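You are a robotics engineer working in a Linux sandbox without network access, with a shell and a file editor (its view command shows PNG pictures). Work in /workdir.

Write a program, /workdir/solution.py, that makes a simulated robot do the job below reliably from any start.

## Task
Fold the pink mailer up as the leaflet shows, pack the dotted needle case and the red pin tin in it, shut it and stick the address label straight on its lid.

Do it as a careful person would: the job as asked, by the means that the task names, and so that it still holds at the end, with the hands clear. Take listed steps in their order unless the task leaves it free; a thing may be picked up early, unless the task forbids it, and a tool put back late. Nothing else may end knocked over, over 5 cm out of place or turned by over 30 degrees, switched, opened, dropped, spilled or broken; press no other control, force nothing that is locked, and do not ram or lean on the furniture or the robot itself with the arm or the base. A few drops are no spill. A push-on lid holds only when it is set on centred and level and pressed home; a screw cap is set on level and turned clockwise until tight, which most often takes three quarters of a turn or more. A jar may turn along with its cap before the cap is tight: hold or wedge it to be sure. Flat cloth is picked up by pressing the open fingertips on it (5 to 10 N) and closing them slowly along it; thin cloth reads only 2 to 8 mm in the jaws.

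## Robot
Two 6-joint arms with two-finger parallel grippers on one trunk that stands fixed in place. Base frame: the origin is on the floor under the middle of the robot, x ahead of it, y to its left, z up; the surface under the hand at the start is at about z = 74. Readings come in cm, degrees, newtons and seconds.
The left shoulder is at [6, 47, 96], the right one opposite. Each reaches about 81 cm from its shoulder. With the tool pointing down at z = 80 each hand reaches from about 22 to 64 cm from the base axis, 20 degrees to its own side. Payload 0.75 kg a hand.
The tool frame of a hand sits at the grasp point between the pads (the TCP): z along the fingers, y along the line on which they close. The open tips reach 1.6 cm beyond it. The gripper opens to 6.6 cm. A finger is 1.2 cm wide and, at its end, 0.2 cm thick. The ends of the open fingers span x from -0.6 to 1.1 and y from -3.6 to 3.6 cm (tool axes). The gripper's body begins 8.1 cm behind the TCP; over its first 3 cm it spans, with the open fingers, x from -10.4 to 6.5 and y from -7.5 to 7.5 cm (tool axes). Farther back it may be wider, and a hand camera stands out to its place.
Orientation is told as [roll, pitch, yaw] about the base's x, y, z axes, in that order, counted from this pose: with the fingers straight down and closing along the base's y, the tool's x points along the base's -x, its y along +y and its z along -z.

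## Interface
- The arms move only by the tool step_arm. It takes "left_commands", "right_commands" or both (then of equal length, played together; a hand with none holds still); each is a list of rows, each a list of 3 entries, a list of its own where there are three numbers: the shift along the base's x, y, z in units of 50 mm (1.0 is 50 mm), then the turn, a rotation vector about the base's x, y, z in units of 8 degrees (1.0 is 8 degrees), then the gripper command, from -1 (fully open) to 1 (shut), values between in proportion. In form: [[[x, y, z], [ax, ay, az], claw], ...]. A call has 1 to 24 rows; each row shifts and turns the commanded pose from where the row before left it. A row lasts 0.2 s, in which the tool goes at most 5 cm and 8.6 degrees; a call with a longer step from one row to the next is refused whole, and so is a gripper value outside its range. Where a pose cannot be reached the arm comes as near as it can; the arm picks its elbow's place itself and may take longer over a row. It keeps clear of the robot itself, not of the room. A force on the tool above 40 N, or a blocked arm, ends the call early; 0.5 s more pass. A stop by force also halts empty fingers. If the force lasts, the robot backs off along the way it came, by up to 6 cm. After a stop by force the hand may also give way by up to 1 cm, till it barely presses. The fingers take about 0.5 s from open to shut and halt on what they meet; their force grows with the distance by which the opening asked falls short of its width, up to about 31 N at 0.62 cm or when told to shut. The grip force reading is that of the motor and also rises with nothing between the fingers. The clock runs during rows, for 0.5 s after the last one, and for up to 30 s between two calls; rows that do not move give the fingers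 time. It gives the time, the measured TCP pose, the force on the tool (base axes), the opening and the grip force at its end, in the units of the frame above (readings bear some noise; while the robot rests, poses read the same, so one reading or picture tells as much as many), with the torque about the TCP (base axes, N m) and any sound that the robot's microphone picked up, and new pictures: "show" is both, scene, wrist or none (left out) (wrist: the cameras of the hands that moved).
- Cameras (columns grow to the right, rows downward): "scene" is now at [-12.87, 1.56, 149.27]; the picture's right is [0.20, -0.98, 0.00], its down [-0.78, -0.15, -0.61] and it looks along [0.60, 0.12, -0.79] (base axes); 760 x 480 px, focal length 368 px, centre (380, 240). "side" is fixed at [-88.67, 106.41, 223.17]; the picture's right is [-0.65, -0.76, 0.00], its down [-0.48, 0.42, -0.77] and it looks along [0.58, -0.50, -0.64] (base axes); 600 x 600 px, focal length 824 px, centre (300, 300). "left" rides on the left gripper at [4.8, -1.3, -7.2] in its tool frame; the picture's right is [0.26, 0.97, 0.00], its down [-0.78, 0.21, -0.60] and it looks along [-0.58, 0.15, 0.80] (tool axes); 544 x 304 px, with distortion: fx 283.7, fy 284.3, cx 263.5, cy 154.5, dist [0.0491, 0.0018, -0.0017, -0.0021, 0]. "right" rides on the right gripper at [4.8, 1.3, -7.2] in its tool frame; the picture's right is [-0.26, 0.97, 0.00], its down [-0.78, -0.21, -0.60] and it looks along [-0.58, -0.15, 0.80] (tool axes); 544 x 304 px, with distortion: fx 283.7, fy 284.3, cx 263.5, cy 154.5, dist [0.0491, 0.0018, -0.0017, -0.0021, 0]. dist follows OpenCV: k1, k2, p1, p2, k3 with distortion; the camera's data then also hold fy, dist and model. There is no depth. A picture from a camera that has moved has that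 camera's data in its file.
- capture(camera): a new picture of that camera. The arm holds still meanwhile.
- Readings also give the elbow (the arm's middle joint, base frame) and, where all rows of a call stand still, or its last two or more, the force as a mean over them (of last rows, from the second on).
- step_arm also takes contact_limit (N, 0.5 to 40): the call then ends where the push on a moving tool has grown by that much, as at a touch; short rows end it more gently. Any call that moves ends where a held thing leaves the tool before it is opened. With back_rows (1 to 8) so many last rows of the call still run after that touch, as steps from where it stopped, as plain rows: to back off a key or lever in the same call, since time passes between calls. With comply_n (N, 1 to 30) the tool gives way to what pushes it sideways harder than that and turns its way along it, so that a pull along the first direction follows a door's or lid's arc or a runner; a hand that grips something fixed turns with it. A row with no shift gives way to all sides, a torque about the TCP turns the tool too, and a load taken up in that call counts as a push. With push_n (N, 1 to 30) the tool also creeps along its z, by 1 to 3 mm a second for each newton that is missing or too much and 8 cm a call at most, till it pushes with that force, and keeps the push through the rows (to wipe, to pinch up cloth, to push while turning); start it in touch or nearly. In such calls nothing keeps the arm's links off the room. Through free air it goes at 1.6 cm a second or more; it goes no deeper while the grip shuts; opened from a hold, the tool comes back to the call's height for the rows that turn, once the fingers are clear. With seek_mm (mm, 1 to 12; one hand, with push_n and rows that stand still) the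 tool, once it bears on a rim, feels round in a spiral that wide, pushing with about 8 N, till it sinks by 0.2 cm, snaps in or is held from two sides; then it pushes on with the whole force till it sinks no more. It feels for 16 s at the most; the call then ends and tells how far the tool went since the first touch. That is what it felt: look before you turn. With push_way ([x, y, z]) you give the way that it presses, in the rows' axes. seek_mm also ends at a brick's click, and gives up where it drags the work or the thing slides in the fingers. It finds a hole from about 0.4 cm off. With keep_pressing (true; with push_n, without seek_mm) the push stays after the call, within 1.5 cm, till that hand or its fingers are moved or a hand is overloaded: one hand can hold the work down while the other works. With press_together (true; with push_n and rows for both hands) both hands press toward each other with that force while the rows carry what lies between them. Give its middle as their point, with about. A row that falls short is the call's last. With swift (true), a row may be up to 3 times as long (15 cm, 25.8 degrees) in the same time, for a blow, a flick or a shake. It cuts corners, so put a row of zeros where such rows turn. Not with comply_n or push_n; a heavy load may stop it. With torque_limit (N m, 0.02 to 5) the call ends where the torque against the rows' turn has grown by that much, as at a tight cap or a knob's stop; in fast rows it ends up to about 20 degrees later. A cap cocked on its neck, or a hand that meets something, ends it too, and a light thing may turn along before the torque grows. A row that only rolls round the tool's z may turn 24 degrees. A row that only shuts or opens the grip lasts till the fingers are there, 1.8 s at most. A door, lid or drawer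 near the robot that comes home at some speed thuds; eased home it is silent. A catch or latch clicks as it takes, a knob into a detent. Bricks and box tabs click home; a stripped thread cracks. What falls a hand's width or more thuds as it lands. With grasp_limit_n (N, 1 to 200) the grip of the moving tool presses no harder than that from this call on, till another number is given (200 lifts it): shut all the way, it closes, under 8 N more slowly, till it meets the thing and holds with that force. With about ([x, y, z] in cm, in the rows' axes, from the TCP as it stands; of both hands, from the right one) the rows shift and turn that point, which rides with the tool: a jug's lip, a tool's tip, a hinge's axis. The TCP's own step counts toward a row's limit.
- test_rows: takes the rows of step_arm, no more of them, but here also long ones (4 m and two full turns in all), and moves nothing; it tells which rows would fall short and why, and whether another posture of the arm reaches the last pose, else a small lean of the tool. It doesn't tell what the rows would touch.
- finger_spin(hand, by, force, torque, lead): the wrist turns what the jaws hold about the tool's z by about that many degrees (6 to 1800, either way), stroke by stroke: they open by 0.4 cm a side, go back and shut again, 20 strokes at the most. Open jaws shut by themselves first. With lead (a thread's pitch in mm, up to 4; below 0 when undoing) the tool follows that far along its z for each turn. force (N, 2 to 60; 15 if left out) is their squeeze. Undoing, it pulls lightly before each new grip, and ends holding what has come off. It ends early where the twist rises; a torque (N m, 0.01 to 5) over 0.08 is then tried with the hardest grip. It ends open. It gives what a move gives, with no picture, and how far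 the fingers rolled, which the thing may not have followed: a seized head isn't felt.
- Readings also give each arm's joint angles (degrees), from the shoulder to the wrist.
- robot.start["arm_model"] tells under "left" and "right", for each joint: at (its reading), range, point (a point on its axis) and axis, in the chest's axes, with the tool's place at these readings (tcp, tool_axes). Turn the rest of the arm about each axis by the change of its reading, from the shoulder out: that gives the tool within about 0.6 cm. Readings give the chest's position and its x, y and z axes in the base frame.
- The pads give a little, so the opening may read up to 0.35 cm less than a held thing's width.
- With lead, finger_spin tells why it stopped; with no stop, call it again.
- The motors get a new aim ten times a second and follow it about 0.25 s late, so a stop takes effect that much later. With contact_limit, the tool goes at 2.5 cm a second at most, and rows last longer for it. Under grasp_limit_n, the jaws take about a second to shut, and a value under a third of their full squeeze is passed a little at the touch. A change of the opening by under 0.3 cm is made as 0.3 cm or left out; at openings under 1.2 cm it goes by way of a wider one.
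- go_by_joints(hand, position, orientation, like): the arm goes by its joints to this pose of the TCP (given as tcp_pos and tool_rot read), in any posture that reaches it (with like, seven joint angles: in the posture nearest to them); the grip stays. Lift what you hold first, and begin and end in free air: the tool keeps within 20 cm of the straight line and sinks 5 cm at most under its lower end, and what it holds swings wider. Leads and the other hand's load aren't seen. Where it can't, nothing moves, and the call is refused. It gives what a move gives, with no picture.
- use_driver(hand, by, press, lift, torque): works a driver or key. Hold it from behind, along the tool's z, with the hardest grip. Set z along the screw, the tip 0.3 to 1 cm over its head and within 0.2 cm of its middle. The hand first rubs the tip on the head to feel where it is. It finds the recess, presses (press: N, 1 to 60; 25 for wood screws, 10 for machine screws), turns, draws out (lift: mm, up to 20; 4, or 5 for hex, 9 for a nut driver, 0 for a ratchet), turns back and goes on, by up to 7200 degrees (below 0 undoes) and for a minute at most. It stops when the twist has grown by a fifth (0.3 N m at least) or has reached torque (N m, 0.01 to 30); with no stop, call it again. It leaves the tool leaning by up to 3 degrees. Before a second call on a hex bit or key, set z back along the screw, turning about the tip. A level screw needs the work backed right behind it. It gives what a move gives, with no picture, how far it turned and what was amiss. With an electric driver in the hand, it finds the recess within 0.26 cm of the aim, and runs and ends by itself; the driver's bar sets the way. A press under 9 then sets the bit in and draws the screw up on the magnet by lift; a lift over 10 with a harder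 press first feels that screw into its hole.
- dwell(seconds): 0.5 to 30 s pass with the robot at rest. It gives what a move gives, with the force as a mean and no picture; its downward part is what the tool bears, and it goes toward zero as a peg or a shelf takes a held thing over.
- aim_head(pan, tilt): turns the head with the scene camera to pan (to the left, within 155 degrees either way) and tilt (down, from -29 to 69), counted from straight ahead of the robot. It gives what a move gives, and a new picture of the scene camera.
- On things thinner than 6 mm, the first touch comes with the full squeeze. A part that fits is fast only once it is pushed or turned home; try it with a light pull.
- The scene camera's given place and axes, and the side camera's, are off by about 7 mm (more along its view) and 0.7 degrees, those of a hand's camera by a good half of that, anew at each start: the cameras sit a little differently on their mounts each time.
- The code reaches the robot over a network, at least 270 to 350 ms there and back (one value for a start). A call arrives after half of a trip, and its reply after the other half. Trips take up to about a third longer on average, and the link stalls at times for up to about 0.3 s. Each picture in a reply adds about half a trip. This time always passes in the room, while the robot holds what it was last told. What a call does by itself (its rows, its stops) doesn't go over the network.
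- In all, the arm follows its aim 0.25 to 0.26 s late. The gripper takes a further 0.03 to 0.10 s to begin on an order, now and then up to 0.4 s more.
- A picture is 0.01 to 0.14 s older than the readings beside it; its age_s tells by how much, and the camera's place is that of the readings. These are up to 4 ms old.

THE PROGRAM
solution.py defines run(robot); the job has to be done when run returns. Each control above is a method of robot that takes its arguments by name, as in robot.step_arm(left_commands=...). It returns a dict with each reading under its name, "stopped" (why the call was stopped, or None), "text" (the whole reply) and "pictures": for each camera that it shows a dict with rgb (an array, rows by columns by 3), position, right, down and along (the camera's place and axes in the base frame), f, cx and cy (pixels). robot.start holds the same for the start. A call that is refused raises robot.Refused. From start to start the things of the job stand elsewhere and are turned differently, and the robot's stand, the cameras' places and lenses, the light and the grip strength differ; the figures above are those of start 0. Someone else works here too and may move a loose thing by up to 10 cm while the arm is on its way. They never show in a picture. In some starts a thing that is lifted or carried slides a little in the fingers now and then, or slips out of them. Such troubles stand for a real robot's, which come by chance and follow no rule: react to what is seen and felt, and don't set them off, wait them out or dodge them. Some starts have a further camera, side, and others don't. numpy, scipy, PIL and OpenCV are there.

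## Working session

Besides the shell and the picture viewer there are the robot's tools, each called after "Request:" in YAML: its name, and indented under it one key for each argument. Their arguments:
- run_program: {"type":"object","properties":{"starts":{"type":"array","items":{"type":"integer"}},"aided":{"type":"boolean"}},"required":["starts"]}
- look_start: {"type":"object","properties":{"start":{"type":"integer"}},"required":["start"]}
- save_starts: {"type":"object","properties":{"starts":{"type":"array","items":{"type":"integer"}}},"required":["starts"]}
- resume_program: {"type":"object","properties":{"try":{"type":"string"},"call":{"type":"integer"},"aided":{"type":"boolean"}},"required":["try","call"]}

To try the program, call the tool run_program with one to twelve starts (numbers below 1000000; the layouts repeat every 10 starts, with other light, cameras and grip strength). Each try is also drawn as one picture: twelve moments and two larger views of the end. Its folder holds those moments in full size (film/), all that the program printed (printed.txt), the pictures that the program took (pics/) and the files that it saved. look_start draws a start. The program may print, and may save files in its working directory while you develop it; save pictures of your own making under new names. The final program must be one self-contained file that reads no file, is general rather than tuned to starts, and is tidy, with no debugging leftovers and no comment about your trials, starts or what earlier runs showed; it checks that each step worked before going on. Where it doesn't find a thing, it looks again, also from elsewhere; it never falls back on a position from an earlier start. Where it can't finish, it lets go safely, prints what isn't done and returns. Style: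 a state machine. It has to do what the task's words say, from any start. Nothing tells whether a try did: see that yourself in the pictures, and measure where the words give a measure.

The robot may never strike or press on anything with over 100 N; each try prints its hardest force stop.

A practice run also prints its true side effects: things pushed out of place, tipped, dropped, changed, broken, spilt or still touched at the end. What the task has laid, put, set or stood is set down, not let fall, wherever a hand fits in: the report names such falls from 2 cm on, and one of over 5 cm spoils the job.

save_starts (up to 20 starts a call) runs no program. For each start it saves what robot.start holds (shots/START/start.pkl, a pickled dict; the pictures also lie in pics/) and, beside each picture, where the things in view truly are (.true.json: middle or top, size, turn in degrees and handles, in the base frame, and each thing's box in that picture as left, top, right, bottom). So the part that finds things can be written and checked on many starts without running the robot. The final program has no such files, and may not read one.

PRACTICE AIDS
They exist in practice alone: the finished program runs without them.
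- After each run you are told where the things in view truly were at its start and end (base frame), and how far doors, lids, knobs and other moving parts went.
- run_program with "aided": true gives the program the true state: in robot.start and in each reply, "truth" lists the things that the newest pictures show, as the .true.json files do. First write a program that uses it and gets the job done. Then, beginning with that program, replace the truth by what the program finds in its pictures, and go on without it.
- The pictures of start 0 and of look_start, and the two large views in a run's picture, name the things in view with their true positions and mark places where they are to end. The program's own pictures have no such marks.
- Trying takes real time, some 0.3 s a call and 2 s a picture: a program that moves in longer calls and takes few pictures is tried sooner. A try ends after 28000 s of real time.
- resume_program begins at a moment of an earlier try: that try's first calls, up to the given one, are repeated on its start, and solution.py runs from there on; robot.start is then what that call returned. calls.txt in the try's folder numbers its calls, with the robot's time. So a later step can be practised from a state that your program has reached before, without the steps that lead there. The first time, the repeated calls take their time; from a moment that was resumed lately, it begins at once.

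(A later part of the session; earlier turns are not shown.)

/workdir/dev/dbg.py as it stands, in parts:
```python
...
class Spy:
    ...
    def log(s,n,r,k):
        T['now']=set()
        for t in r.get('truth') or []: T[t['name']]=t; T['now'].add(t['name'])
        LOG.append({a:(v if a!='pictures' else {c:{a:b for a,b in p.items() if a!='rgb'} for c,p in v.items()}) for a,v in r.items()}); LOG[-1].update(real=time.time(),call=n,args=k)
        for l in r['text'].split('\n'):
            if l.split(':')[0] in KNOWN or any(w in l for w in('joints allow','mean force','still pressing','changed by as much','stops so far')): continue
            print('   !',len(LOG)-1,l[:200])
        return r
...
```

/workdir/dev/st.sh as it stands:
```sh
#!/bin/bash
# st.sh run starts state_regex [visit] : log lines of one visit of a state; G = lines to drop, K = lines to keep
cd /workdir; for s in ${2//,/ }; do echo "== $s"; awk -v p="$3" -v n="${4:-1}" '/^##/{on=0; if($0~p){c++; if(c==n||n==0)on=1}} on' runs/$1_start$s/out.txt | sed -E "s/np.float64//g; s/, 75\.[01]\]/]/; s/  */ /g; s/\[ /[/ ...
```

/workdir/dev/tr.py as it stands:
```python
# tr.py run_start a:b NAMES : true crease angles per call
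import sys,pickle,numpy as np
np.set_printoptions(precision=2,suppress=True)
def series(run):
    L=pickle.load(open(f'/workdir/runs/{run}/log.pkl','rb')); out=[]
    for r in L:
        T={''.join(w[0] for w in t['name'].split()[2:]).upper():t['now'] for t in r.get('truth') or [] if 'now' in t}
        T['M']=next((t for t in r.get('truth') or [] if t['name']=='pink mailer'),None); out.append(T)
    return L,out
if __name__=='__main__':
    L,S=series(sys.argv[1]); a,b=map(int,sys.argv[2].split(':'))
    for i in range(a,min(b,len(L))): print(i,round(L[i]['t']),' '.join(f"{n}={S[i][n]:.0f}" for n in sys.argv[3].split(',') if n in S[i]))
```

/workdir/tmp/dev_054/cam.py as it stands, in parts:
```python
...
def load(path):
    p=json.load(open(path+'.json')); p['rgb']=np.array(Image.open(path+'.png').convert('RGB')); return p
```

```bash
cd /workdir; X='s/M\[[^]]*\]-?[0-9]+//; s/ (BW|FW|L|T|TF|[LR]W|[LR][BF]E|[BF][LR]E)=-?[0-9]+//g' dev/st.sh 055 22,26,27 "fold the left side" 1 | cut -c1-170; python3 - <<'E'
import pickle
L=pickle.load(open('/workdir/runs/055_start22/log.pkl','rb'))
for t in L[150]['truth']: print({k:v for k,v in t.items() if k not in('box',)})
E
```

```text
== 22
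## fold the left side n 158 t 525
 wall held 0.19 [-0.11 -0.1 -0.25] [-0.3 -1.2 8.] |  LIW=18
 press [0. 0. -13.] [-3.8 -5. 21.9] |  LIW=18
 raise [0.14 -0.04 0.1] [-0.5 0.4 -2.7] |  LIW=33 LOW=16 LWT=9
 raise [-0.04 0.09 -0.25] [-2.9 3.9 2.7] |  LIW=38 LOW=81 LWT=13
 over [-0.25 0.12 -0.34] [-1.4 2.6 3.8] 4.92 |  LIW=40 LOW=85 LWT=77
 over [0.1 -0.02 -0.23] [-0.9 2. 1.8] 3.62 | /1 LIW=75 LOW=88 LWT=80 RIW=10
 ! 175 stopped in row 12 (left hand): the held thing left the tool; the commanded pose is now the measured one
 squeezed 0.94 | /1 LIW=112 LOW=90 LWT=68 RIW=11
 pressed 7 [-8.5 -0.13 1.37] 1.06 [2.8 -2.4 8.3] | /1 LIW=107 LOW=90 LWT=73 RIW=11
 pressed 6 [-8.68 -0.34 1.02] 1.06 [3.9 -4.4 7.4] | /1 LIW=104 LOW=90 LWT=76 RIW=11
 pressed 9 [-8.85 -0.47 0.72] 1.1 [2.8 -2. 11.] | /1 LIW=102 LOW=90 LWT=79 RIW=11
 squeezed 0.91 | /1 LIW=106 LOW=90 LWT=74 RIW=11
 pressed 7 [-8.2 -0.13 2.09] 1.01 [2.7 -3.1 8.4] | /1 LIW=104 LOW=90 LWT=76 RIW=11
 pressed 6 [-8.34 -0.36 1.59] 1.03 [3.4 -3.2 7.4] | /1 LIW=102 LOW=90 LWT=78 RIW=11
 ! 186 heard: click
 pressed 9 [-8.55 -0.6 1.14] 1.06 [4.3 -4. 8.5] | /1 LIW=101 LOW=90 LWT=80 RIW=11
 left | /1 LIW=101 LOW=90 LWT=78 RIW=11
 guess 0.94 | /1 LIW=101 LOW=90 LWT=78 RIW=11
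look 0.94 | /1 LIW=101 LOW=90 LWT=78 RIW=11
 n 189 t 614 [37.57 3.38 74.95] -76.0 {front: 74, back: 88, Rr: 2, Ri: 10, Rfe: 80, Rbe: 84, Lo: 87, Lr: 79, Li: 100, Lfe: 90, Lbe: 90}
== 26
## fold the left side n 112 t 377
 wall held 0.19 [-0.3 -0.16 -0.23] [2. -2. -0.5] |  LIW=16 RIW=12
 press [0. 0. -11.77] [-2.6 -5.4 22.7] |  LIW=16
 raise [0.27 0.04 0.25] [0.9 0.9 -2.1] |  LIW=33 LOW=15 LWT=10
 raise [0.23 -0.1 -0.1] [-0.9 3.1 1.4] |  LIW=31 LOW=86 LWT=9
 over [-0.22 -0.09 -0.32] [0.4 -0.2 2.] 5.02 |  LIW=39 LOW=90 LWT=73
 over [0.08 -0.14 -0.08] [-0.2 2.1 2.6] 3.66 |  LIW=62 LOW=89 LWT=90
 ! 129 stopped in row 9 (left hand): the held thing left the tool; the commanded pose is now the measured one
 ! 130 stopped in row 6 (left hand): the held thing left the tool; the commanded pose is now the measured one
 squeezed 0.95 |  LIW=112 LOW=90 LWT=68 RIW=13
 pressed 7 [-8.29 -0.05 1.99] 0.95 [0.1 -1. 17.9] |  LIW=111 LOW=90 LWT=69 RIW=13
 pressed 6 [-8.3 -0.07 1.96] 0.94 [3.2 -3.1 17.5] |  LIW=108 LOW=90 LWT=72 RIW=13
 pressed 9 [-8.31 -0.08 1.91] 0.94 [5.2 -3.9 19.3] |  LIW=104 LOW=90 LWT=77 RIW=13
 squeezed 0.94 | /1 LIW=105 LOW=90 LWT=76 RIW=13
 pressed 7 [-8.1 -0.36 1.9] 0.94 [0.8 -2. 16.5] |  LIW=104 LOW=90 LWT=77 RIW=13
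 pressed 6 [-8.11 -0.36 1.87] 0.94 [3. -3.7 17.1] |  LIW=101 LOW=90 LWT=79 RIW=13
 ! 141 heard: click
 pressed 9 [-8.13 -0.38 1.84] 0.94 [3.5 -3.8 20.6] |  LIW=98 LOW=90 LWT=82 RIW=13
 left |  LIW=97 LOW=90 LWT=82 RIW=13
 guess 0.98 |  LIW=97 LOW=90 LWT=82 RIW=13
look 0.98 |  LIW=97 LOW=90 LWT=82 RIW=13
 n 144 t 468 [35.26 -1.08 75.16] -95.9 {front: 89, back: 89, lid: -5, Ri: 15, Rfe: 81, Rbe: 83, Lo: 88, Lr: 79, Li: 100, Lfe: 90, Lbe: 90}
== 27
## fold the left side n 107 t 360
 wall held 0.19 [-0.38 -0.14 -0.39] [1. -2.8 0.9] |  LIW=13 RIW=16
 wall held 0.19 [-0.16 0.11 -0.04] [-1.2 2.6 5.9] |  LIW=13 RIW=16
 press [0. 0. -11.25] [-7.2 -8.7 23.] |  LIW=13
 raise [0.01 0.16 0.07] [-0.4 1.6 -1.5] |  LIW=36 LOW=12 LWT=11
 raise [0.13 -0.09 -0.36] [-0.7 3.3 0.] |  LIW=30 LOW=88 LWT=9
 over [-0.27 -0.02 -0.31] [0. -1.5 3.7] 4.96 |  LIW=46 LOW=90 LWT=66
 over [-0.05 -0.16 -0.1] [0.1 2.5 2.1] 3.8 |  LIW=73 LOW=90 LWT=78 RIW=16
 squeezed 0.94 | /1 LIW=111 LOW=90 LWT=69 RIW=16
 pressed 7 [-8.37 -0.12 1.84] 1.03 [2.6 -4.5 10.] |  LIW=108 LOW=90 LWT=72 RIW=16
 pressed 6 [-8.48 -0.52 1.11] 1.07 [2.8 -6.3 7.3] |  LIW=106 LOW=90 LWT=75 RIW=16
 pressed 9 [-8.56 -0.67 0.88] 1.07 [3.3 -6.1 9.] |  LIW=104 LOW=90 LWT=76 RIW=16
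 squeezed 0.94 | /1 LIW=107 LOW=90 LWT=73 RIW=16
 pressed 7 [-8.22 -0.37 1.8] 1.03 [4.1 -6.2 8.9] |  LIW=106 LOW=90 LWT=74 RIW=16
 pressed 6 [-8.33 -0.65 1.41] 1.05 [1. -2.7 15.1] |  LIW=105 LOW=90 LWT=76 RIW=16
 pressed 9 [-8.34 -0.67 1.39] 1.01 [2.6 -3.5 18.3] |  LIW=104 LOW=90 LWT=76 RIW=16
 left |  LIW=104 LOW=90 LWT=75 RIW=16
 guess 0.88 |  LIW=104 LOW=90 LWT=75 RIW=16
 guess 0.93 |  LIW=104 LOW=90 LWT=75 RIW=16
look 0.93 |  LIW=104 LOW=90 LWT=75 RIW=16
 n 143 t 464 [35.47 -0.59 75.1] -96.3 {front: 83, back: 83, Ri: 18, Rfe: 83, Rbe: 84, Lo: 87, Lr: 79, Li: 100, Lfe: 90, Lbe: 90}
{'name': 'pink mailer', 'centre': [37.5, 4.1, 75.0], 'size': [16.6, 10.3, 0.3], 'yaw': -78.0, 'tilt': 0, 'foot_top_z': [74.9, 75.2]}
{'name': 'dotted needle case', 'centre': [49.7, 26.1, 75.7], 'size': [8.0, 5.2, 1.6], 'yaw': 117.0, 'tilt': 0, 'foot_top_z': [74.9, 76.5]}
{'name': 'pink mailer inside', 'top': [37.9, 4.2, 75.2], 'size': [12.2, 7.6], 'yaw': -78.0}
{'name': 'red pin tin', 'centre': [37.9, 27.2, 75.7], 'size': [5.0, 5.0, 1.6], 'yaw': 59.0, 'tilt': 0, 'foot_top_z': [74.9, 76.5]}
{'name': 'address label', 'centre': [36.1, -26.8, 82.4], 'size': [6.0, 7.5, 0.0], 'yaw': -92.0, 'tilt': 0, 'foot_top_z': [82.4, 82.5]}
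{'name': 'pink mailer right back ear', 'centre': [42.5, -2.8, 78.0], 'handles': [[40.7, -3.0, 77.9]], 'moves': 'turns', 'axis': [-0.16, -0.04, -0.99], 'pivot': [44.7, -2.5, 77.8], 'now': 95.7, 'shut_open': [90.0, 0.0]}
{'name': 'pink mailer right outer wall', 'centre': [39.9, -6.8, 75.1], 'moves': 'turns', 'axis': [-0.98, -0.22, 0.0], 'pivot': [39.3, -4.0, 75.0], 'now': 0.5, 'shut_open': [90.0, 0.0]}
{'name': 'pink mailer left back ear', 'centre': [39.0, 12.8, 78.0], 'handles': [[37.3, 12.6, 77.9]], 'moves': 'turns', 'axis': [0.16, 0.04, 0.99], 'pivot': [41.3, 13.1, 77.8], 'now': 85.2, 'shut_open': [90.0, 0.0]}
{'name': 'black project board', 'centre': [36.7, 2.2, 74.4], 'size': [72.0, 37.0, 0.9], 'yaw': -92.0, 'tilt': 0, 'foot_top_z': [74.0, 74.9]}
{'name': 'pink mailer right wall top', 'centre': [40.5, -9.8, 75.1], 'moves': 'turns', 'axis': [-0.98, -0.22, 0.0], 'pivot': [40.5, -9.4, 75.1], 'now': 0.1, 'shut_open': [90.0, 0.0]}
{'name': 'pink mailer front wall', 'centre': [32.4, 3.0, 77.7], 'moves': 'turns', 'axis': [-0.22, 0.98, 0.0], 'pivot': [32.5, 3.0, 75.0], 'now': 89.4, 'shut_open': [90.0, 0.0]}
{'name': 'pink mailer left outer wall', 'centre': [35.1, 14.9, 75.1], 'moves': 'turns', 'axis': [0.98, 0.22, 0.0], 'pivot': [35.7, 12.2, 75.0], 'now': 0.5, 'shut_open': [90.0, 0.0]}
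{'name': 'pink mailer back wall', 'centre': [43.0, 5.3, 77.8], 'moves': 'turns', 'axis': [0.22, -0.98, 0.0], 'pivot': [42.5, 5.2, 75.0], 'now': 80.4, 'shut_open': [90.0, 0.0]}
{'name': 'pink mailer right lid wing', 'centre': [46.1, -3.4, 85.5], 'handles': [[46.6, -5.2, 86.5]], 'moves': 'turns', 'axis': [-0.14, -0.03, -0.99], 'pivot': [45.7, -1.5, 85.2], 'now': 0.7, 'shut_open': [90.0, 0.0]}
{'name': 'pink mailer left front ear', 'centre': [29.2, 12.5, 77.6], 'handles': [[28.1, 13.8, 77.2]], 'moves': 'turns', 'axis': [0.01, 0.0, -1.0], 'pivot': [30.7, 10.8, 77.9], 'now': -28.3, 'shut_open': [90.0, 0.0]}
{'name': 'pink mailer right front ear', 'centre': [33.5, -7.0, 77.6], 'handles': [[33.1, -8.6, 77.2]], 'moves': 'turns', 'axis': [-0.01, 0.0, 1.0], 'pivot': [34.2, -4.8, 77.9], 'now': -28.7, 'shut_open': [90.0, 0.0]}
```

```bash
cd /workdir; K='raise\|over\|squeezed\|==' X='s/M\[[^]]*\]-?[0-9]+//; s/ (L|T|TF|[LR]LW|R[BF]E|RIW)=-?[0-9]+//g' N=6 dev/st.sh 055 20,21,23,24,25,28,29 "fold the left side" 1 | cut -c1-150;  K='raise\|over\|squeezed\|==' X='s/M\[[^]]*\]-?[0-9]+//; s/ (L|T|TF|[LR]LW|L[BF]E|LIW|LOW|LWT)=-?[0-9]+//g' N=6 dev/st.sh 055 22,26 "fold the right side" 1 | cut -c1-150
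```

```text
== 20
 raise [-0.17 0.14 0.13] [0.4 1.9 -0.7] |  BW=80 FW=87 LBE=80 LFE=80 LIW=38 LOW=8 LWT=12
 raise [-0.01 -0.06 -0.17] [-1.4 2.8 2.1] |  BW=78 FW=84 LIW=43 LOW=77 LWT=13
 over [-0.2 -0.07 -0.25] [-0.1 -0.1 3.3] 4.92 |  BW=78 FW=83 LBE=92 LFE=90 LIW=56 LOW=90 LWT=57
 over [0.03 -0.22 -0.11] [-1.1 1.4 2.5] 3.65 |  BW=78 FW=83 LBE=89 LFE=89 LIW=82 LOW=88 LWT=68
 squeezed 0.96 |  BW=80 FW=83 LBE=90 LFE=90 LIW=119 LOW=90 LWT=60
 squeezed 0.94 | /1 BW=80 FW=83 LBE=90 LFE=90 LIW=121 LOW=90 LWT=59
== 21
 raise [0.01 0.17 0.21] [0. 1.8 -2.] |  BW=80 FW=87 LBE=83 LFE=83 LIW=38 LOW=10 LWT=10
 raise [-0.04 -0. -0.14] [-1.3 3. 1.6] |  BW=80 FW=85 LIW=42 LOW=79 LWT=12
 over [-0.14 0.01 -0.23] [-0.7 2.1 2.4] 5.0 |  BW=80 FW=84 LBE=90 LFE=90 LIW=56 LOW=90 LWT=58
 over [0.08 -0.08 -0.09] [-0.3 1.6 0.8] 3.72 |  BW=80 FW=84 LBE=89 LFE=89 LIW=79 LOW=88 LWT=74
 squeezed 0.97 | /1 BW=81 FW=84 LBE=90 LFE=90 LIW=115 LOW=90 LWT=65
 squeezed 0.95 | /1 BW=81 FW=83 LBE=90 LFE=90 LIW=117 LOW=90 LWT=62
== 23
 raise [0.26 0.22 0.32] [0.6 0.9 -1.5] |  BW=82 FW=83 LBE=81 LFE=80 LIW=36 LOW=12 LWT=10
 raise [0.24 -0.05 -0.2] [-0.9 1.6 2.2] |  BW=80 FW=82 LIW=34 LOW=86 LWT=10
 over [-0.28 -0.05 -0.23] [2. -0.3 3.] 4.92 |  BW=79 FW=82 LBE=92 LFE=90 LIW=56 LOW=90 LWT=58
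 over [0.13 -0.1 0.03] [-0.9 1.3 2.8] 3.66 |  BW=79 FW=82 LBE=89 LFE=89 LIW=84 LOW=88 LWT=71
 squeezed 0.96 | /1 BW=80 FW=82 LBE=90 LFE=90 LIW=114 LOW=90 LWT=66
 squeezed 0.94 | /1 BW=81 FW=82 LBE=90 LFE=90 LIW=119 LOW=90 LWT=61
== 24
 raise [0.1 0.06 0.11] [-1.1 1.5 -1.2] |  BW=82 FW=83 LBE=82 LFE=78 LIW=40 LOW=7 LWT=12
 raise [0.03 0.05 -0.14] [-0.8 3.3 1.6] |  BW=80 FW=82 LBE=85 LIW=51 LWT=13
 over [-0.18 -0.16 -0.32] [-2.8 2.7 1.4] 4.94 |  BW=80 FW=81 LBE=89 LFE=89 LIW=102 LOW=87 LWT=16
 over [0.2 -0.17 -0.01] [-1. 1.6 3.4] 3.74 |  BW=81 FW=81 LBE=90 LFE=90 LIW=133 LOW=90 LWT=17
 squeezed 0.97 |  BW=81 FW=82 LBE=90 LFE=90 LIW=122 LOW=90 LWT=57
 squeezed 0.95 | /1 BW=81 FW=82 LBE=90 LFE=90 LIW=122 LOW=90 LWT=57
== 25
 raise [0.22 -0.01 0.14] [-0.1 0.2 -1.4] |  BW=81 FW=86 LBE=82 LIW=34 LOW=21 LWT=10
 raise [-0.03 0.07 -0.21] [-2.2 2.6 1.1] |  BW=80 FW=82 LBE=85 LIW=47 LWT=16
 over [-0.21 -0.05 -0.3] [-1.1 2. 2.5] 4.92 |  BW=79 FW=80 LBE=89 LFE=89 LIW=96 LOW=88 LWT=22
 over [0.12 -0.12 0.03] [-1.1 1.3 3.4] 3.66 |  BW=80 FW=80 LBE=90 LFE=90 LIW=131 LOW=90 LWT=20
 squeezed 1.16 |  BW=80 FW=80 LBE=90 LFE=90 LIW=124 LOW=91 LWT=53
 squeezed 0.96 | /1 BW=80 FW=80 LBE=90 LFE=90 LIW=122 LOW=90 LWT=58
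== 28
 raise [-0.06 0.1 0.] [-0.6 1.2 -1.1] |  BW=82 FW=83 LBE=83 LFE=78 LIW=40 LOW=8 LWT=11
 raise [0.02 0.01 -0.25] [-0.8 3.6 2.3] |  BW=81 FW=81 LIW=49 LOW=76 LWT=13
 over [-0.11 0.05 -0.22] [-2.8 2.8 2.] 5.0 |  BW=81 FW=81 LBE=90 LFE=90 LIW=100 LOW=90 LWT=13
 over [0.24 -0.09 0.21] [-1.1 1.4 3.8] 3.65 |  BW=81 FW=81 LBE=90 LFE=90 LIW=134 LOW=90 LWT=16
 squeezed 1.28 |  BW=82 FW=82 LBE=90 LFE=90 LIW=124 LOW=90 LWT=50
 squeezed 0.99 | /1 BW=81 FW=81 LBE=90 LFE=90 LIW=122 LOW=90 LWT=58
== 29
 raise [-0.02 0.06 0.16] [1.1 2.4 -1.7] |  BW=81 FW=87 LBE=83 LFE=82 LIW=41 LOW=8 LWT=12
 raise [0.06 0.18 -0.2] [-0.8 3.5 2.] |  BW=80 FW=85 LBE=86 LIW=52 LWT=13
 over [-0.14 0.03 -0.19] [-3.1 2.2 2.6] 4.96 |  BW=80 FW=84 LBE=89 LFE=89 LIW=93 LOW=89 LWT=25
 over [0. -0.02 0.06] [-1.3 2.1 3.4] 3.62 |  BW=80 FW=84 LBE=90 LFE=90 LIW=130 LOW=90 LWT=23
 squeezed 1.04 |  BW=80 FW=84 LBE=90 LFE=90 LIW=123 LOW=91 LWT=55
 squeezed 0.93 | /1 BW=80 FW=84 LBE=90 LFE=90 LIW=122 LOW=90 LWT=58
== 22
 raise [0.43 0.4 -0.11] [1.3 -2.6 -1.8] |  BW=88 FW=91 RBE=84 RIW=32 ROW=6 RWT=13
 raise [-0.16 -0.03 -0.21] [-2.4 -2.3 1.2] |  BW=88 FW=87 RIW=37 RWT=13
 over [0.37 0.11 -0.16] [2.3 2.6 1.8] 4.92 |  FW=86 RBE=90 RFE=90 RIW=43 ROW=90 RWT=71
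 over [-0.07 -0.13 0.03] [-2.1 -1.5 1.8] 3.65 |  BW=88 FW=86 RBE=89 RFE=89 RIW=52 ROW=89 RWT=97
 squeezed 1.01 |  BW=88 FW=86 RBE=90 RFE=90 RIW=111 ROW=90 RWT=69
 squeezed 0.96 | /1 BW=89 FW=86 RBE=90 RFE=90 RIW=103 ROW=90 RWT=78
== 26
 raise [-0.06 0.29 -0.18] [-0.2 -2.3 -2.4] |  BW=88 FW=88 RIW=36 ROW=8 RWT=11
 raise [-0.23 0.19 -0.48] [-1.3 -2.8 0.9] |  BW=88 FW=88 RIW=51 RWT=14
 over [0.04 -0.01 -0.43] [-1.5 -1.6 2.] 5.02 |  FW=88 RBE=89 RFE=89 RIW=101 ROW=84 RWT=20
 over [-0.05 -0.03 -0.33] [-0.3 -2. 2.1] 3.6 |  BW=89 FW=89 RBE=90 RFE=90 RIW=136 ROW=90 RWT=17
 squeezed 1.34 | /1 BW=89 FW=89 RBE=90 RFE=90 RIW=127 ROW=91 RWT=47
 squeezed 1.09 | /1 BW=89 FW=89 RBE=90 RFE=90 RIW=124 ROW=91 RWT=53
```

```bash
cd /workdir/dev; cat sight.py
```

```text
# ------------------------------------------------------------------- sight

# What the open fingers cover in the left hand's picture; the right is its mirror image.
FINGER_MASK = ([(-20, 50), (186, 52), (186, 112), (82, 310), (-20, 310)],
               [(334, 142), (352, 96), (550, 190), (550, 310), (366, 310)])

# Parts of the state that the pictures correct.
JOINT = {"left": np.arange(0, 6), "right": np.arange(12, 18)}
MOUNT = {"left": np.arange(6, 12), "right": np.arange(18, 24), "scene": np.arange(24, 30)}
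SHAKE = {"left": np.arange(30, 36), "right": np.arange(36, 42), "scene": np.arange(42, 48)}
POSE, ANGLES = np.arange(48, 52), 52 + np.arange(len(CREASES))
CREASE = dict(zip(CREASES, ANGLES))
FITS = 0.72                             # share of the mailer's edges that a picture must confirm


def pinkness(rgb):
    """High on pink card; about zero on grey, white, wood and strong red."""
    r, g, b = cv2.GaussianBlur(np.float32(rgb), (0, 0), 0.9).transpose(2, 0, 1)
    return np.clip(r - g - 1.5 * np.clip(g - b - 0.06 * r, 0, None) - 4 * np.clip(0.52 * r - g, 0, None), 0, None)


def lookup(image, pixels):
    flat = np.float32(pixels).reshape(-1, 2)
    return ndimage.map_coordinates(image, flat.T[::-1], order=1, mode="nearest").reshape(pixels.shape[:-1])


class View:
    """A picture, with the camera's pose as read and as corrected."""

    def __init__(self, name, picture, arm=None):
        self.name, self.arm, self.rgb = name, arm, np.asarray(picture["rgb"])
        self.focal = vec(picture["f"], picture.get("fy", picture["f"]))
        self.middle = vec(picture["cx"], picture["cy"])
        self.dist = np.array(picture.get("dist", np.zeros(5)), float)
        self.size = vec(*self.rgb.shape[1::-1])
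        self.place = vec(*picture["position"])
        self.R = orthonormal([picture["right"], picture["down"], picture["along"]]).T
        self.q = None if arm is None else arm.q.copy()
        tip, R = (np.zeros(3), np.eye(3)) if arm is None else arm.forward(self.q)[:2]
        self.mount = (self.place - tip) @ R, R.T @ self.R
        self.clear = np.zeros(self.rgb.shape[:2], np.float32)
        self.clear[3:-3, 3:-3] = 1
        for outline in FINGER_MASK if arm else ():
            mirrored = [(x if arm.side > 0 else 530 - x, y) for x, y in outline]
            cv2.fillPoly(self.clear, [np.int32([(-50 if x < 0 else 600 if x > 530 else x, y) for x, y in mirrored])], 0)
        pink = pinkness(self.rgb)
        strong = pink[pink > 24]
        self.pink = np.clip(pink / (np.median(strong) if strong.size > 500 else 50), 0, 1.3)
        self.cell = 4 if arm else 2
        self.card = cv2.resize((2 * np.clip(2 * self.pink - 0.4, 0, 1) - 1) * self.clear,
                               tuple(np.int32(self.size // self.cell)), interpolation=cv2.INTER_AREA)

    def correct(self, state):
        """Puts the camera where the state says that it truly was."""
        if self.arm is None:
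            self.tip, self.tool = np.zeros(3), np.eye(3)
        else:
            self.tip, self.tool, self.jacobian = self.arm.forward(self.q + state[JOINT[self.name]])
        error = state[MOUNT[self.name]] + state[SHAKE[self.name]]
        self.place = self.tip + self.tool @ (self.mount[0] + error[:3])
        self.R = self.tool @ turn(error[3:]) @ self.mount[1]

    def within(self, origin, axes):
        """The same picture with places counted in another frame."""
        twin = copy.copy(self)
        twin.place, twin.R = (self.place - origin) @ axes, axes.T @ self.R
        return twin

    def project(self, points):
        seen = (points - self.place) @ self.R
        x, y = np.moveaxis(seen[..., :2] / np.maximum(seen[..., 2:], 1e-2), -1, 0)
        k1, k2, p1, p2, _ = self.dist
        r2 = np.minimum(x * x + y * y, 4)
        k = 1 + r2 * (k1 + r2 * k2)
        return np.stack([x * k + 2 * p1 * x * y + p2 * (r2 + 2 * x * x),
                         y * k + 2 * p2 * x * y + p1 * (r2 + 2 * y * y)], -1) * self.focal + self.middle

    def rays(self, pixels):
        plain = (np.asarray(pixels, float) - self.middle) / self.focal
        plain = cv2.undistortPoints(plain.reshape(-1, 1, 2), np.eye(3), self.dist).reshape(plain.shape)
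        rays = np.concatenate([plain, np.ones_like(plain[..., :1])], -1) @ self.R.T
        return rays / np.linalg.norm(rays, axis=-1, keepdims=True)

    def on_plane(self, pixels, height):
        rays = self.rays(pixels)
        return self.place + rays * (height - self.place[2]) / np.minimum(rays[..., 2:], -1e-3)

    def outline(self, box, panels=None):
        """The mailer's edges that should show: samples, places, pixels and normals in the picture."""
        points, out, face = box.edges()
        index = np.arange(len(points)) if panels is None else np.flatnonzero(np.isin(EDGE_PANEL, panels))
        points, out, face = points[index], out[index], face[index]
        sight = points - self.place
        sight /= np.linalg.norm(sight, axis=1, keepdims=True)
        facing = (face * sight).sum(1)
        points = points - SKIN * np.sign(facing)[:, None] * face + 0.1 * ~EDGE_CUT[index, None] * out
        pixels = self.project(points)
        along = self.project(points + 0.05 * np.cross(face, out)) - pixels
        normals = along[:, ::-1] * (1, -1) / (np.linalg.norm(along, axis=1, keepdims=True) + 1e-9)
        normals *= np.sign(((self.project(points + 0.05 * out) - pixels) * normals).sum(1))[:, None]
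        good = (lookup(self.clear, pixels) > 0.9) & (np.abs(facing) > 0.2) & ((points - self.place) @ self.R[:, 2] > 4)
        if not good.any():
            return index[good], points[good], pixels[good], normals[good]
        index, points, pixels, normals, out, sight = (a[good] for a in (index, points, pixels, normals, out, sight))
        _, panel = box.cast(self.place, self.rays(pixels + np.multiply.outer([-2.5, 3], normals)))
        band = EDGE_CUT[index] & ((out * sight).sum(1) < -0.3) & (self.arm is not None)
        good = (panel[0] == EDGE_PANEL[index]) & ((panel[1] < 0) | band)
        return index[good], points[good], pixels[good], normals[good]

    def steps(self, pixels, normals, shifts):
        """By how much the pink falls off across each edge, at these shifts along its normal."""
        at = pixels[:, None] + normals[:, None] * np.asarray(shifts, float)[:, None]
        before, after = (lookup(self.pink, at + normals[:, None] * d) for d in (-1.25, 1.25))
        return (before - after) * (before > 0.3) * (lookup(self.clear, at) > 0.9)

    def agreement(self, box, panels=None):
        """Of the edges that should show: how many do, and how many there are."""
        _, _, pixels, normals = self.outline(box, panels)
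        return int((self.steps(pixels, normals, (-2, -1, 0, 1, 2)).max(1) > 0.15).sum()), len(pixels)

    def silhouette(self, box, names=NAMES):
        image = np.zeros_like(self.card)
        for name in names:
            R, t = box.frames[name]
            points = RIMS[name] @ R.T + t
            points = points[(points - self.place) @ self.R[:, 2] > 1]
            if len(points) > 2:
                pixels = np.clip((self.project(points) + 0.5) / self.cell - 0.5, -2000, 2000)
                cv2.fillPoly(image, [np.int32(pixels * 8)], 1, shift=3)
        return image

    def match(self, box, reach):
        """The shift in pixels, up to reach, at which the mailer covers the pink best, and its score."""
        shape, pad = self.silhouette(box), int(reach / self.cell)
        ring = cv2.dilate(shape, np.ones((9, 9))) - shape
        score = cv2.matchTemplate(np.pad(self.card, pad), shape - ring, cv2.TM_CCORR) / max((shape + ring).sum(), 1)
        row, column = np.unravel_index(score.argmax(), score.shape)
        return vec(column - pad, row - pad) * self.cell, float(score.max())


class Belief:
    """Kalman filter over the arms' and cameras' errors and the mailer's pose and creases."""

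    def __init__(self):
        self.state = np.zeros(ANGLES[-1] + 1)
        self.state[POSE] = 36, 0, 75, -90
        sigma = np.full(len(self.state), 0.3)
        for hand in HANDS:
            sigma[JOINT[hand]], sigma[MOUNT[hand]] = (1, 1, 1, 2.5, 2.5, 2.5), (0.4, 0.3, 0.4, 0.4, 0.4, 0.4)
        sigma[MOUNT["scene"]], sigma[POSE] = (0.7, 0.7, 0.9, 0.6, 0.6, 0.6), (3, 3, 0.5, 5)
        self.cover = np.diag(sigma ** 2)

    def copy(self):
        return copy.deepcopy(self)

    @staticmethod
    def shape(state):
        return Mailer(state[POSE[:3]], state[POSE[3]], state[ANGLES])

    @property
    def box(self):
        return self.shape(self.state)

    def assume(self, index, value, sigma):
        self.state[index] = value
        self.cover[index, :] = self.cover[:, index] = 0
        self.cover[index, index] = np.square(sigma)

    def expect(self, angles):
        """Takes creases to stand at {name: (angle, doubt)}; an angle of None stays as it is."""
        for name, (angle, doubt) in angles.items():
            self.assume(CREASE[name], self.state[CREASE[name]] if angle is None else angle, doubt)

    def loosen(self, shift, twist):
        """The mailer may have moved by about this much."""
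        self.cover[POSE, POSE] += np.square([shift, shift, 0, twist])

    def sigma(self, name):
        return float(np.sqrt(self.cover[CREASE[name], CREASE[name]]))

    def slopes(self, view, box, index, points, normals):
        """How far each part of the state moves each edge in the picture."""
        pixels = view.project(points)
        slope = np.stack([((view.project(points + 0.01 * e) - pixels) * normals).sum(1) for e in np.eye(3)], 1) / 0.01
        H = np.zeros((len(points), len(self.state)))

        def torque(about):
            return np.radians(np.cross(points - about, slope))

        H[:, MOUNT[view.name]] = H[:, SHAKE[view.name]] = -np.hstack([slope @ view.tool, torque(view.place) @ view.tool])
        if view.arm is not None:
            H[:, JOINT[view.name]] = -np.hstack([slope, torque(view.tip)]) @ view.jacobian
        H[:, POSE] = np.column_stack([slope, torque(box.place) @ Z])
        for name, (point, axis) in box.hinges.items():
            carried = np.array([name in box.chains[other] for other in NAMES])[EDGE_PANEL[index]]
            H[:, CREASE[name]] = carried * (torque(point) @ axis)
        return H

    def misses(self, view, box, reach):
        """How far each edge lies from the nearest step in the picture, and the slopes of those that have one."""
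        index, points, pixels, normals = view.outline(box)
        shifts = np.arange(-reach, reach + 0.1, 0.5)
        steps = view.steps(pixels, normals, shifts)
        peak = (steps >= np.roll(steps, 1, 1)) & (steps > np.roll(steps, -1, 1)) & (steps > 0.13)
        peak[:, [0, -1]] = False
        found = peak.any(1)
        best = (peak * np.minimum(steps, 0.45) / (1 + (shifts / reach) ** 2)).argmax(1)[found]
        a, b, c = (steps[found][np.arange(len(best)), best + d] for d in (-1, 0, 1))
        return (shifts[best] + 0.25 * (a - c) / (a - 2 * b + c - 1e-9),
                self.slopes(view, box, index[found], points[found], normals[found]))

    def fit(self, views, state, reaches):
        """Pulls the state onto the edges in the pictures; gives it with its covariance."""
        total = prior = np.linalg.inv(self.cover)
        for reach in reaches:
            parts, box = [], self.shape(state)
            for view in views:
                view.correct(state)
                parts.append(self.misses(view, box, reach if view.arm else 0.5 * reach + 0.5))
            miss, H = (np.concatenate(part) for part in zip(*parts))
            step = np.zeros(len(state))
            for width in (reach, reach / 2, reach / 3, reach / 4):
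                weight = 1 / (1 + ((miss - H @ step) / max(width, 1)) ** 2) ** 2 / (1 + reach / 4) ** 2
                total = prior + H.T @ (weight[:, None] * H)
                step = np.linalg.solve(total, H.T @ (weight * miss) + prior @ (self.state - state))
            state = state + step
        for view in views:
            view.correct(state)
        return state, np.linalg.inv(total)

    def matched(self, views, twist, reach):
        """The likeliest state in which the mailer, turned by twist, covers the pink in the pictures."""
        state = self.state.copy()
        state[POSE[3]] += twist
        for reach in (reach, 16):
            box, H, shifts = self.shape(state), [], []
            for view in views:
                view.correct(state)
                index, points, _, _ = view.outline(box)
                if len(index) > 12:
                    H += [self.slopes(view, box, index, points, np.tile(e, (len(index), 1))).mean(0) for e in np.eye(2)]
                    shifts += list(view.match(box, reach)[0])
            if H:
                H = np.array(H)
                state += self.cover @ H.T @ np.linalg.solve(H @ self.cover @ H.T + 16 * np.eye(len(H)), shifts)
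        return state

    def sweep(self, views, box, name):
        """The angle of one crease at which its panels fit the pictures best."""
        moving = [other for other in NAMES if name in box.chains[other]]
        panels = [NAMES.index(other) for other in moving]
        spare = [view.card * (1 - view.silhouette(box, set(NAMES) - set(moving))) for view in views]

        def score(angle):
            bent, total = box.bent({name: angle}), 0.0
            for view, pink in zip(views, spare):
                _, _, pixels, normals = view.outline(bent, panels)
                total += (np.clip(view.steps(pixels, normals, (-2, 0, 2)).max(1) / 0.3, 0, 1) - 0.35).sum()
                total += 0.1 * (view.silhouette(bent, moving) * pink).sum()
            return total - min(((angle - self.state[CREASE[name]]) / max(self.sigma(name), 4)) ** 2, 9)

        rough = max(np.r_[np.arange(-42 if "ear" in name[0] else 0, 121, 6.0), box.angle[name]], key=score)
        return max(rough + np.arange(-4.0, 5, 2), key=score)

    @staticmethod
    def agreement(views, box, panels=None):
        return np.sum([view.agreement(box, panels) for view in views], axis=0)

    def settle(self, views, state):
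        """Fits the pictures from a rough state, seeking out creases that are in doubt; gives the share that agrees."""
        state = self.fit(views, state, (18, 12, 8, 5))[0]
        for name in CREASES:
            box = self.shape(state)
            agree, count = self.agreement(views, box, [NAMES.index(name)])
            if agree < 0.5 * count - 2 or (self.sigma(name) > 4 and agree < 0.7 * count + 2):
                state[CREASE[name]] = angle = self.sweep(views, box, name)
                if abs(angle - self.state[CREASE[name]]) > 2 * self.sigma(name):
                    self.assume(CREASE[name], angle, 5)
        self.state, self.cover = self.fit(views, state, (7, 5, 4, 3, 3))
        agree, count = self.agreement(views, self.box)
        return agree / max(count, 40)

    def observe(self, views, twists=(0,), reach=50):
        """Takes in pictures of the mailer, if they fit it; gives the share of its edges that agree."""
        for view in views:
            self.assume(SHAKE[view.name], 0, (0.06, 0.06, 0.06, 0.1, 0.1, 0.1) if view.arm else 0.02)
        best, share = self, 0.0
        for twist in twists:
            trial = self.copy()
            found = trial.settle(views, trial.matched(views, twist, reach))
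            if found > share:
                best, share = trial, found
            if share > 0.88:
                break
        if share > FITS:
            self.state, self.cover = best.state, best.cover
        return share

    def search(self, view, span=180):
        """Finds the mailer, in the shape that it is taken to have, anywhere in the head's picture."""
        view.correct(self.state)
        state = self.state.copy()
        for span, step in ((span, 10), (9, 3)):
            tries = []
            for yaw in state[POSE[3]] + np.arange(-span, span, step):
                box = Mailer(state[POSE[:3]], yaw, state[ANGLES])
                shift, score = view.match(box, 120)
                tries.append((score, yaw, *view.on_plane(view.project(box.place) + shift, box.place[2])[:2]))
            _, yaw, x, y = max(tries)
            state[POSE[[0, 1, 3]]] = x, y, wrap(yaw)
        self.assume(POSE[[0, 1, 3]], state[POSE[[0, 1, 3]]], (2, 2, 5))
        return self.observe([view], reach=12)
```

```bash
cd /workdir; for s in 20 21 23 24 25 26 27 28 29; do echo "== $s"; awk '/^##/{st=$0; sub(/ n .*/,"",st); sub(/## fold the /,"",st)} /^look|wall held|STOP/{ if(st~/wall|ears/ || (st~/left side/ && $0~/wall held/)) print st": "$0} /fold the right side/{exit}' runs/055_start$s/out.txt | sed -E 's/M\[[^]]*\]-?[0-9]+\/[0-9]//; s/ (L|T|TF|[LR]LW|[LR]IW|[LR]OW|[LR]WT)=-?[0-9]+//g; s/\[[^]]*\]//g; s/  */ /g' | head -14 | cut -c1-110; done
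```

```text
== 20
front wall: look 0.96 | FW=87 LBE=44 LFE=-17 RFE=-17
back wall: look 0.99 | LBE=5 LFE=-17
left ears: look 0.98 | LBE=83 LFE=83 RFE=-17
right ears: STOP stopped in row 6 (right hand): the force on the tool passed its limit at 43 N (the readings a
right ears: look 0.96 | LBE=83 LFE=79 RFE=-16
right ears: look 0.98 | LBE=83 LFE=79 RBE=83 RFE=82
left side: wall held 0.19 | BW=91 FW=82 LBE=80 LFE=79
left side: wall held 0.19 | BW=80 FW=92 LBE=80 LFE=80
left side: wall held 0.0 | BW=92 FW=82 LBE=154 LFE=86
left side: wall held 0.0 | BW=65 FW=70 LBE=109 LFE=114
left side: wall held 0.65 | 3 FW=87 LBE=73 LFE=84 RBE=82 RFE=66
== 21
front wall: look 0.98 | FW=87 LBE=42 LFE=-16 RFE=-16
back wall: look 1.0 | LFE=-16 RBE=-2 RFE=-16
left ears: STOP stopped in row 16 (left hand): the force on the tool passed its limit at 43 N (the readings ar
left ears: look 0.96 | LBE=84 LFE=-12 RFE=-16
left ears: look 0.98 | LBE=84 LFE=83 RFE=-16
right ears: STOP stopped in row 2 (right hand): the force on the tool passed its limit at 45 N (the readings a
right ears: look 0.99 | LBE=84 LFE=82 RFE=-7
right ears: look 0.99 | LBE=84 LFE=82 RBE=85 RFE=83
left side: wall held 0.19 | BW=92 FW=82 LBE=83 LFE=82
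left side: wall held 0.19 | BW=81 FW=92 LBE=83 LFE=82
left side: wall held 0.0 | BW=87 FW=87 LBE=107 LFE=86
== 23
front wall: look 0.97 | LBE=42 LFE=-23 RFE=-23
back wall: look 0.99 | LBE=5 LFE=-23
left ears: STOP stopped in row 3 (left hand): the force on the tool passed its limit at 44 N (the readings are
left ears: look 0.96 | LBE=83 LFE=-13 RFE=-23
left ears: look 0.98 | LBE=83 LFE=85 RFE=-23
right ears: STOP stopped in row 16 (right hand): the force on the tool passed its limit at 42 N (the readings 
right ears: look 0.98 | LBE=82 LFE=80 RFE=-22
right ears: look 0.97 | LFE=80 RBE=84 RFE=82
left side: wall held 0.18 | BW=91 FW=83 LBE=81 LFE=80
left side: wall held 0.18 | LBE=66 LFE=85 RBE=83 RFE=81
left side: wall held 0.18 | LBE=66 LFE=85 RBE=83 RFE=81
== 24
front wall: look 1.0 | LBE=44 LFE=-27 RFE=-27
back wall: look 0.99 | LFE=-27 RBE=-3 RFE=-27
left ears: STOP stopped in row 16 (left hand): the force on the tool passed its limit at 42 N (the readings ar
left ears: look 0.96 | LFE=-28 RBE=-3 RFE=-27
left ears: look 0.96 | LBE=84 LFE=81 RFE=-27
right ears: STOP stopped in row 16 (right hand): the force on the tool passed its limit at 53 N (the readings 
right ears: look 0.93 | LBE=84 LFE=78 RFE=-27
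right ears: look 0.96 | LBE=84 LFE=78 RFE=84
left side: wall held 0.18 | BW=91 FW=83 LBE=81 LFE=78
== 25
front wall: look 0.92 | LBE=42 LFE=-18 RFE=-18
back wall: look 0.75 | LBE=-5 LFE=-19 RFE=-18
left ears: look 0.74 | LFE=78 RBE=-2 RFE=-18
left ears: look 0.9 | LBE=-5 LFE=78 RFE=-18
left ears: look 0.95 | LBE=84 LFE=78 RFE=-18
right ears: look 0.94 | LFE=78 RBE=84 RFE=84
left side: wall held 0.17 | BW=92 FW=81 LBE=82 LFE=78
left side: wall held 0.17 | BW=81 FW=92 LBE=82 LFE=92
== 26
front wall: look 0.93 | LBE=42 LFE=-28 RFE=-28
back wall: look 0.95 | LFE=-27 RBE=-9 RFE=-28
left ears: look 0.97 | LBE=85 LFE=82 RFE=-28
right ears: look 0.98 | LBE=85 LFE=82 RBE=83 RFE=81
left side: wall held 0.19 | BW=90 FW=85 LBE=83 LFE=82
== 27
front wall: look 0.98 | FW=87 LBE=42 LFE=-18 RFE=-18
back wall: look 0.97 | LBE=5 LFE=-18 RBE=-4
left ears: look 1.0 | LBE=85 LFE=82 RFE=-18
right ears: look 0.99 | LFE=82 RBE=84 RFE=82
left side: wall held 0.19 | BW=92 FW=82 LBE=83 LFE=82
left side: wall held 0.19 | BW=82 FW=92 LBE=83 LFE=84
== 28
front wall: look 0.96 | FW=89 LBE=45 LFE=-25 RFE=-25
back wall: look 1.0 | LFE=-25 RBE=-4 RFE=-25
left ears: STOP stopped in row 16 (left hand): the force on the tool passed its limit at 41 N (the readings ar
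left ears: look 0.95 | LBE=84 LFE=-24 RFE=-24
left ears: look 0.99 | LBE=84 LFE=80 RFE=-24
right ears: STOP stopped in row 16 (right hand): the force on the tool passed its limit at 46 N (the readings 
right ears: look 0.98 | LBE=84 LFE=78 RFE=-24
right ears: look 0.98 | LBE=84 LFE=78 RBE=83 RFE=84
left side: wall held 0.19 | BW=91 FW=83 LBE=83 LFE=78
left side: wall held 0.0 | BW=84 FW=89 LBE=136 LFE=87
left side: wall held 0.0 | BW=89 FW=87 LBE=108 LFE=87 RFE=82
left side: wall held 0.0 | BW=86 FW=88 LBE=85 LFE=86
== 29
front wall: look 0.95 | FW=86 LBE=42 LFE=-15 RFE=-15
back wall: look 1.0 | LFE=-15 RFE=-15
left ears: look 0.99 | LBE=84 LFE=82 RFE=-15
right ears: look 0.99 | LBE=84 LFE=82 RFE=82
left side: wall held 0.19 | BW=92 FW=82 LBE=83 LFE=82
left side: wall held 0.19 | BW=81 FW=92 LBE=83 LFE=84
left side: wall held 0.0 | BW=89 FW=86 LBE=101 LFE=87 RBE=84
left side: wall held 0.0 | BW=69 FW=72 LBE=90 LFE=94 RFE=65
left side: wall held 0.0 | BW=69 FW=85 LBE=120 LFE=126 RFE=65
```

```bash
cd /workdir; python3 dev/tr.py 055_start26 108:146 BW,FW,LBE,LFE,LOW,LWT,LIW | awk 'NF>2' | tr '\n' ';' | cut -c1-2200; echo; python3 dev/tr.py 055_start27 50:146 BW,FW | awk 'NF>3' | awk '{k=$3$4; if(k!=p)print; p=k}' | tr '\n' ';'
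```

```text
108 362 BW=77 FW=90 LBE=85 LFE=82 LOW=1;109 368 BW=77 FW=85 LBE=85 LFE=82 LOW=1 LWT=1;110 371 BW=77 FW=85 LBE=85 LFE=82 LOW=1 LWT=1;111 373 FW=85 LBE=85 LFE=82;112 377 LBE=85 LFE=82 LOW=1 LWT=1 LIW=16;113 382 BW=77 FW=85 LBE=85 LFE=82 LOW=1 LWT=1 LIW=16;114 383 BW=77 FW=85 LBE=84 LFE=82 LOW=1 LWT=1 LIW=16;115 389 BW=90 FW=85 LBE=83 LFE=82 LOW=1 LWT=1 LIW=16;116 391 BW=84 FW=85 LBE=83 LFE=82 LOW=0 LWT=1 LIW=16;117 393 BW=84 FW=85 LBE=83 LFE=82 LOW=0 LWT=1 LIW=16;118 399 BW=84 FW=85 LWT=1 LIW=16;119 401 BW=84 FW=85 LBE=83 LFE=82 LOW=0 LWT=1 LIW=16;120 402 BW=84 FW=85 LBE=83 LFE=82 LOW=0 LWT=1 LIW=16;121 405 BW=84 FW=85 LBE=83 LOW=15 LWT=10 LIW=33;122 408 BW=83 FW=84 LOW=86 LWT=9 LIW=31;123 410 BW=83 FW=84 LWT=1 LIW=18;124 413 BW=83 FW=84 LBE=85 LOW=41 LWT=1 LIW=18;125 418 BW=83 FW=84 LBE=90 LFE=90 LOW=90 LWT=73 LIW=39;126 420 BW=83 FW=84 LBE=90 LFE=90 LOW=90 LWT=75 LIW=39;127 424 BW=83 FW=84 LBE=90 LFE=90 LOW=90 LWT=76 LIW=38;128 426 BW=83 FW=84 LBE=89 LFE=89 LOW=89 LWT=90 LIW=62;129 429 BW=84 FW=84 LBE=90 LFE=90 LOW=90 LWT=83 LIW=82;130 432 BW=84 FW=84 LBE=90 LFE=90 LOW=90 LWT=70 LIW=105;131 434 BW=84 FW=84 LBE=90 LFE=90 LOW=90 LWT=70 LIW=104;132 435 BW=84 FW=84 LBE=90 LFE=90 LOW=90 LWT=68 LIW=112;133 438 BW=84 FW=84 LBE=90 LFE=90 LOW=90 LWT=69 LIW=111;134 441 BW=84 FW=84 LBE=90 LFE=90 LOW=90 LWT=72 LIW=108;135 444 BW=84 FW=84 LBE=90 LFE=90 LOW=90 LWT=77 LIW=104;136 446 BW=84 FW=84 LBE=89 LFE=89 LOW=90 LWT=77 LIW=102;137 450 BW=83 FW=84 LBE=89 LFE=89 LOW=90 LWT=77 LIW=102;138 451 BW=83 FW=84 LBE=90 LFE=90 LOW=90 LWT=76 LIW=105;139 454 BW=83 FW=84 LBE=90 LFE=90 LOW=90 LWT=77 LIW=104;140 457 BW=83 FW=84 LBE=90 LFE=90 LOW=90 LWT=79 LIW=101;141 460 BW=87 FW=87 LBE=90 LFE=90 LOW=90 LWT=82 LIW=98;142 462 BW=88 FW=88 LBE=89 LFE=89 LOW=90 LWT=82 LIW=97;143 464 FW=88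 LBE=89 LFE=89 LOW=90 LWT=82 LIW=97;144 468 LBE=89 LFE=89 LOW=90 LWT=82 LIW=97;145 474 BW=88 FW=88 LBE=89 LFE=89 LOW=90 LWT=82 LIW=97;

65 206 BW=-0 FW=11;66 208 BW=0 FW=11;68 213 BW=0 FW=81;69 219 BW=0 FW=148;70 222 BW=0 FW=150;71 224 BW=0 FW=87;86 280 BW=82 FW=86;88 285 BW=81 FW=86;89 291 BW=75 FW=86;90 295 BW=74 FW=86;93 309 BW=74 FW=83;94 312 BW=74 FW=82;99 328 BW=79 FW=82;100 334 BW=76 FW=82;101 338 BW=74 FW=82;103 346 BW=74 FW=88;104 352 BW=74 FW=83;105 355 BW=74 FW=82;110 373 BW=92 FW=82;111 375 BW=82 FW=82;115 386 BW=82 FW=92;116 388 BW=82 FW=88;119 398 BW=82 FW=87;122 404 BW=81 FW=85;125 414 BW=81 FW=84;128 422 BW=82 FW=84;129 426 BW=83 FW=84;133 436 BW=83 FW=83;134 438 BW=82 FW=82;
```

```bash
cd /workdir; for s in 20 21 23 24 28; do echo "== $s"; awk '/^##/{on=($0~/ears/)} on' runs/055_start$s/out.txt | grep -v guess | sed -E 's/M\[[^]]*\]-?[0-9]+\/[0-9]//; s/ (L|T|TF|[LR]LW|[LR]IW|[LR]OW|[LR]WT)=-?[0-9]+//g; s/  */ /g; s/\(the readings.*//' | grep -B2 "^ ! .*stopped" | cut -c1-130; done
```

```text
== 20
 ear [ 0. -0.26 -0.02] [ 0.1 -1.5 1.2] | BW=80 FW=83 LBE=83 LFE=83 RBE=96 RFE=-17
 ear [-0.09 -0.27 -0.12] [-1.4 -1.4 0.9] | BW=76 FW=83 LBE=83 LFE=83 RBE=146 RFE=-17
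 ! 110 stopped in row 6 (right hand): the force on the tool passed its limit at 43 N 
== 21
 ear [ 0.07 -0.35 -0.11] [0.6 1.4 1.4] | BW=80 FW=86 LBE=100 LFE=-16 RBE=-2 RFE=-16
 ear [ 0.09 -0.1 0.02] [-1.6 2.6 1.9] | BW=76 FW=86 LBE=148 LFE=-16 RBE=-2 RFE=-16
 ! 104 stopped in row 16 (left hand): the force on the tool passed its limit at 43 N 
--
 ear [-0.1 -0.17 0.02] [ 3.4 0.6 -2.1] | BW=79 FW=82 LBE=84 LFE=83 RBE=101 RFE=-16
 ear [-0.2 -0.22 -0.07] [-1.7 -0.9 1.1] | BW=76 FW=82 LBE=84 LFE=83 RBE=150 RFE=-16
 ! 121 stopped in row 2 (right hand): the force on the tool passed its limit at 45 N 
== 23
 ear [ 0.05 -0.06 0.2 ] [ 3.1 -0.9 -2.6] | BW=81 FW=87 LBE=100 LFE=-23 RFE=-23
 ear [0.07 0.02 0.06] [-1. 1.8 2.3] | BW=76 FW=87 LBE=146 LFE=-23 RFE=-23
 ! 116 stopped in row 3 (left hand): the force on the tool passed its limit at 44 N 
--
 ear [-0.12 -0.38 0.05] [-2. -3.7 1.2] | BW=80 FW=82 LBE=83 LFE=85 RBE=98 RFE=-23
 ear [-0.19 -0.2 -0.15] [-2.1 -2.4 1.9] | BW=76 FW=82 LBE=83 LFE=85 RBE=148 RFE=-23
 ! 132 stopped in row 16 (right hand): the force on the tool passed its limit at 42 N 
== 24
 ear [ 0.1 -0.07 0.06] [ 3.1 0.3 -2.6] | BW=81 FW=88 LBE=101 LFE=-27 RBE=-3 RFE=-27
 ear [0.09 0.04 0.07] [-1. 3.2 3. ] | BW=75 FW=88 LBE=148 LFE=-27 RBE=-3 RFE=-27
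 ! 92 stopped in row 16 (left hand): the force on the tool passed its limit at 42 N 
--
 ear [-0.08 -0.12 -0. ] [ 1.4 0.2 -2. ] | BW=80 FW=80 LBE=84 LFE=81 RBE=101 RFE=-27
 ear [-0.05 -0.19 -0.2 ] [-2.1 -2.4 1.4] | BW=76 FW=80 LBE=84 LFE=81 RBE=149
 ! 108 stopped in row 16 (right hand): the force on the tool passed its limit at 53 N 
== 28
 ear [ 0.05 -0.13 0.03] [ 2. 0.2 -0.8] | BW=81 FW=88 LBE=100 LFE=-25 RBE=-4 RFE=-25
 ear [ 0.06 -0.06 -0.02] [-0.4 2.2 3.9] | BW=76 FW=88 LBE=148 LFE=-25 RBE=-4 RFE=-25
 ! 122 stopped in row 16 (left hand): the force on the tool passed its limit at 41 N 
--
 ear [-0.17 -0.18 0.03] [ 2.5 0.1 -1.9] | BW=80 FW=83 LBE=84 LFE=80 RBE=99 RFE=-24
 ear [-0.07 -0.12 -0.12] [-2. -1.1 1.2] | BW=77 FW=83 LBE=84 LFE=80 RBE=147 RFE=-24
 ! 138 stopped in row 16 (right hand): the force on the tool passed its limit at 46 N 
```

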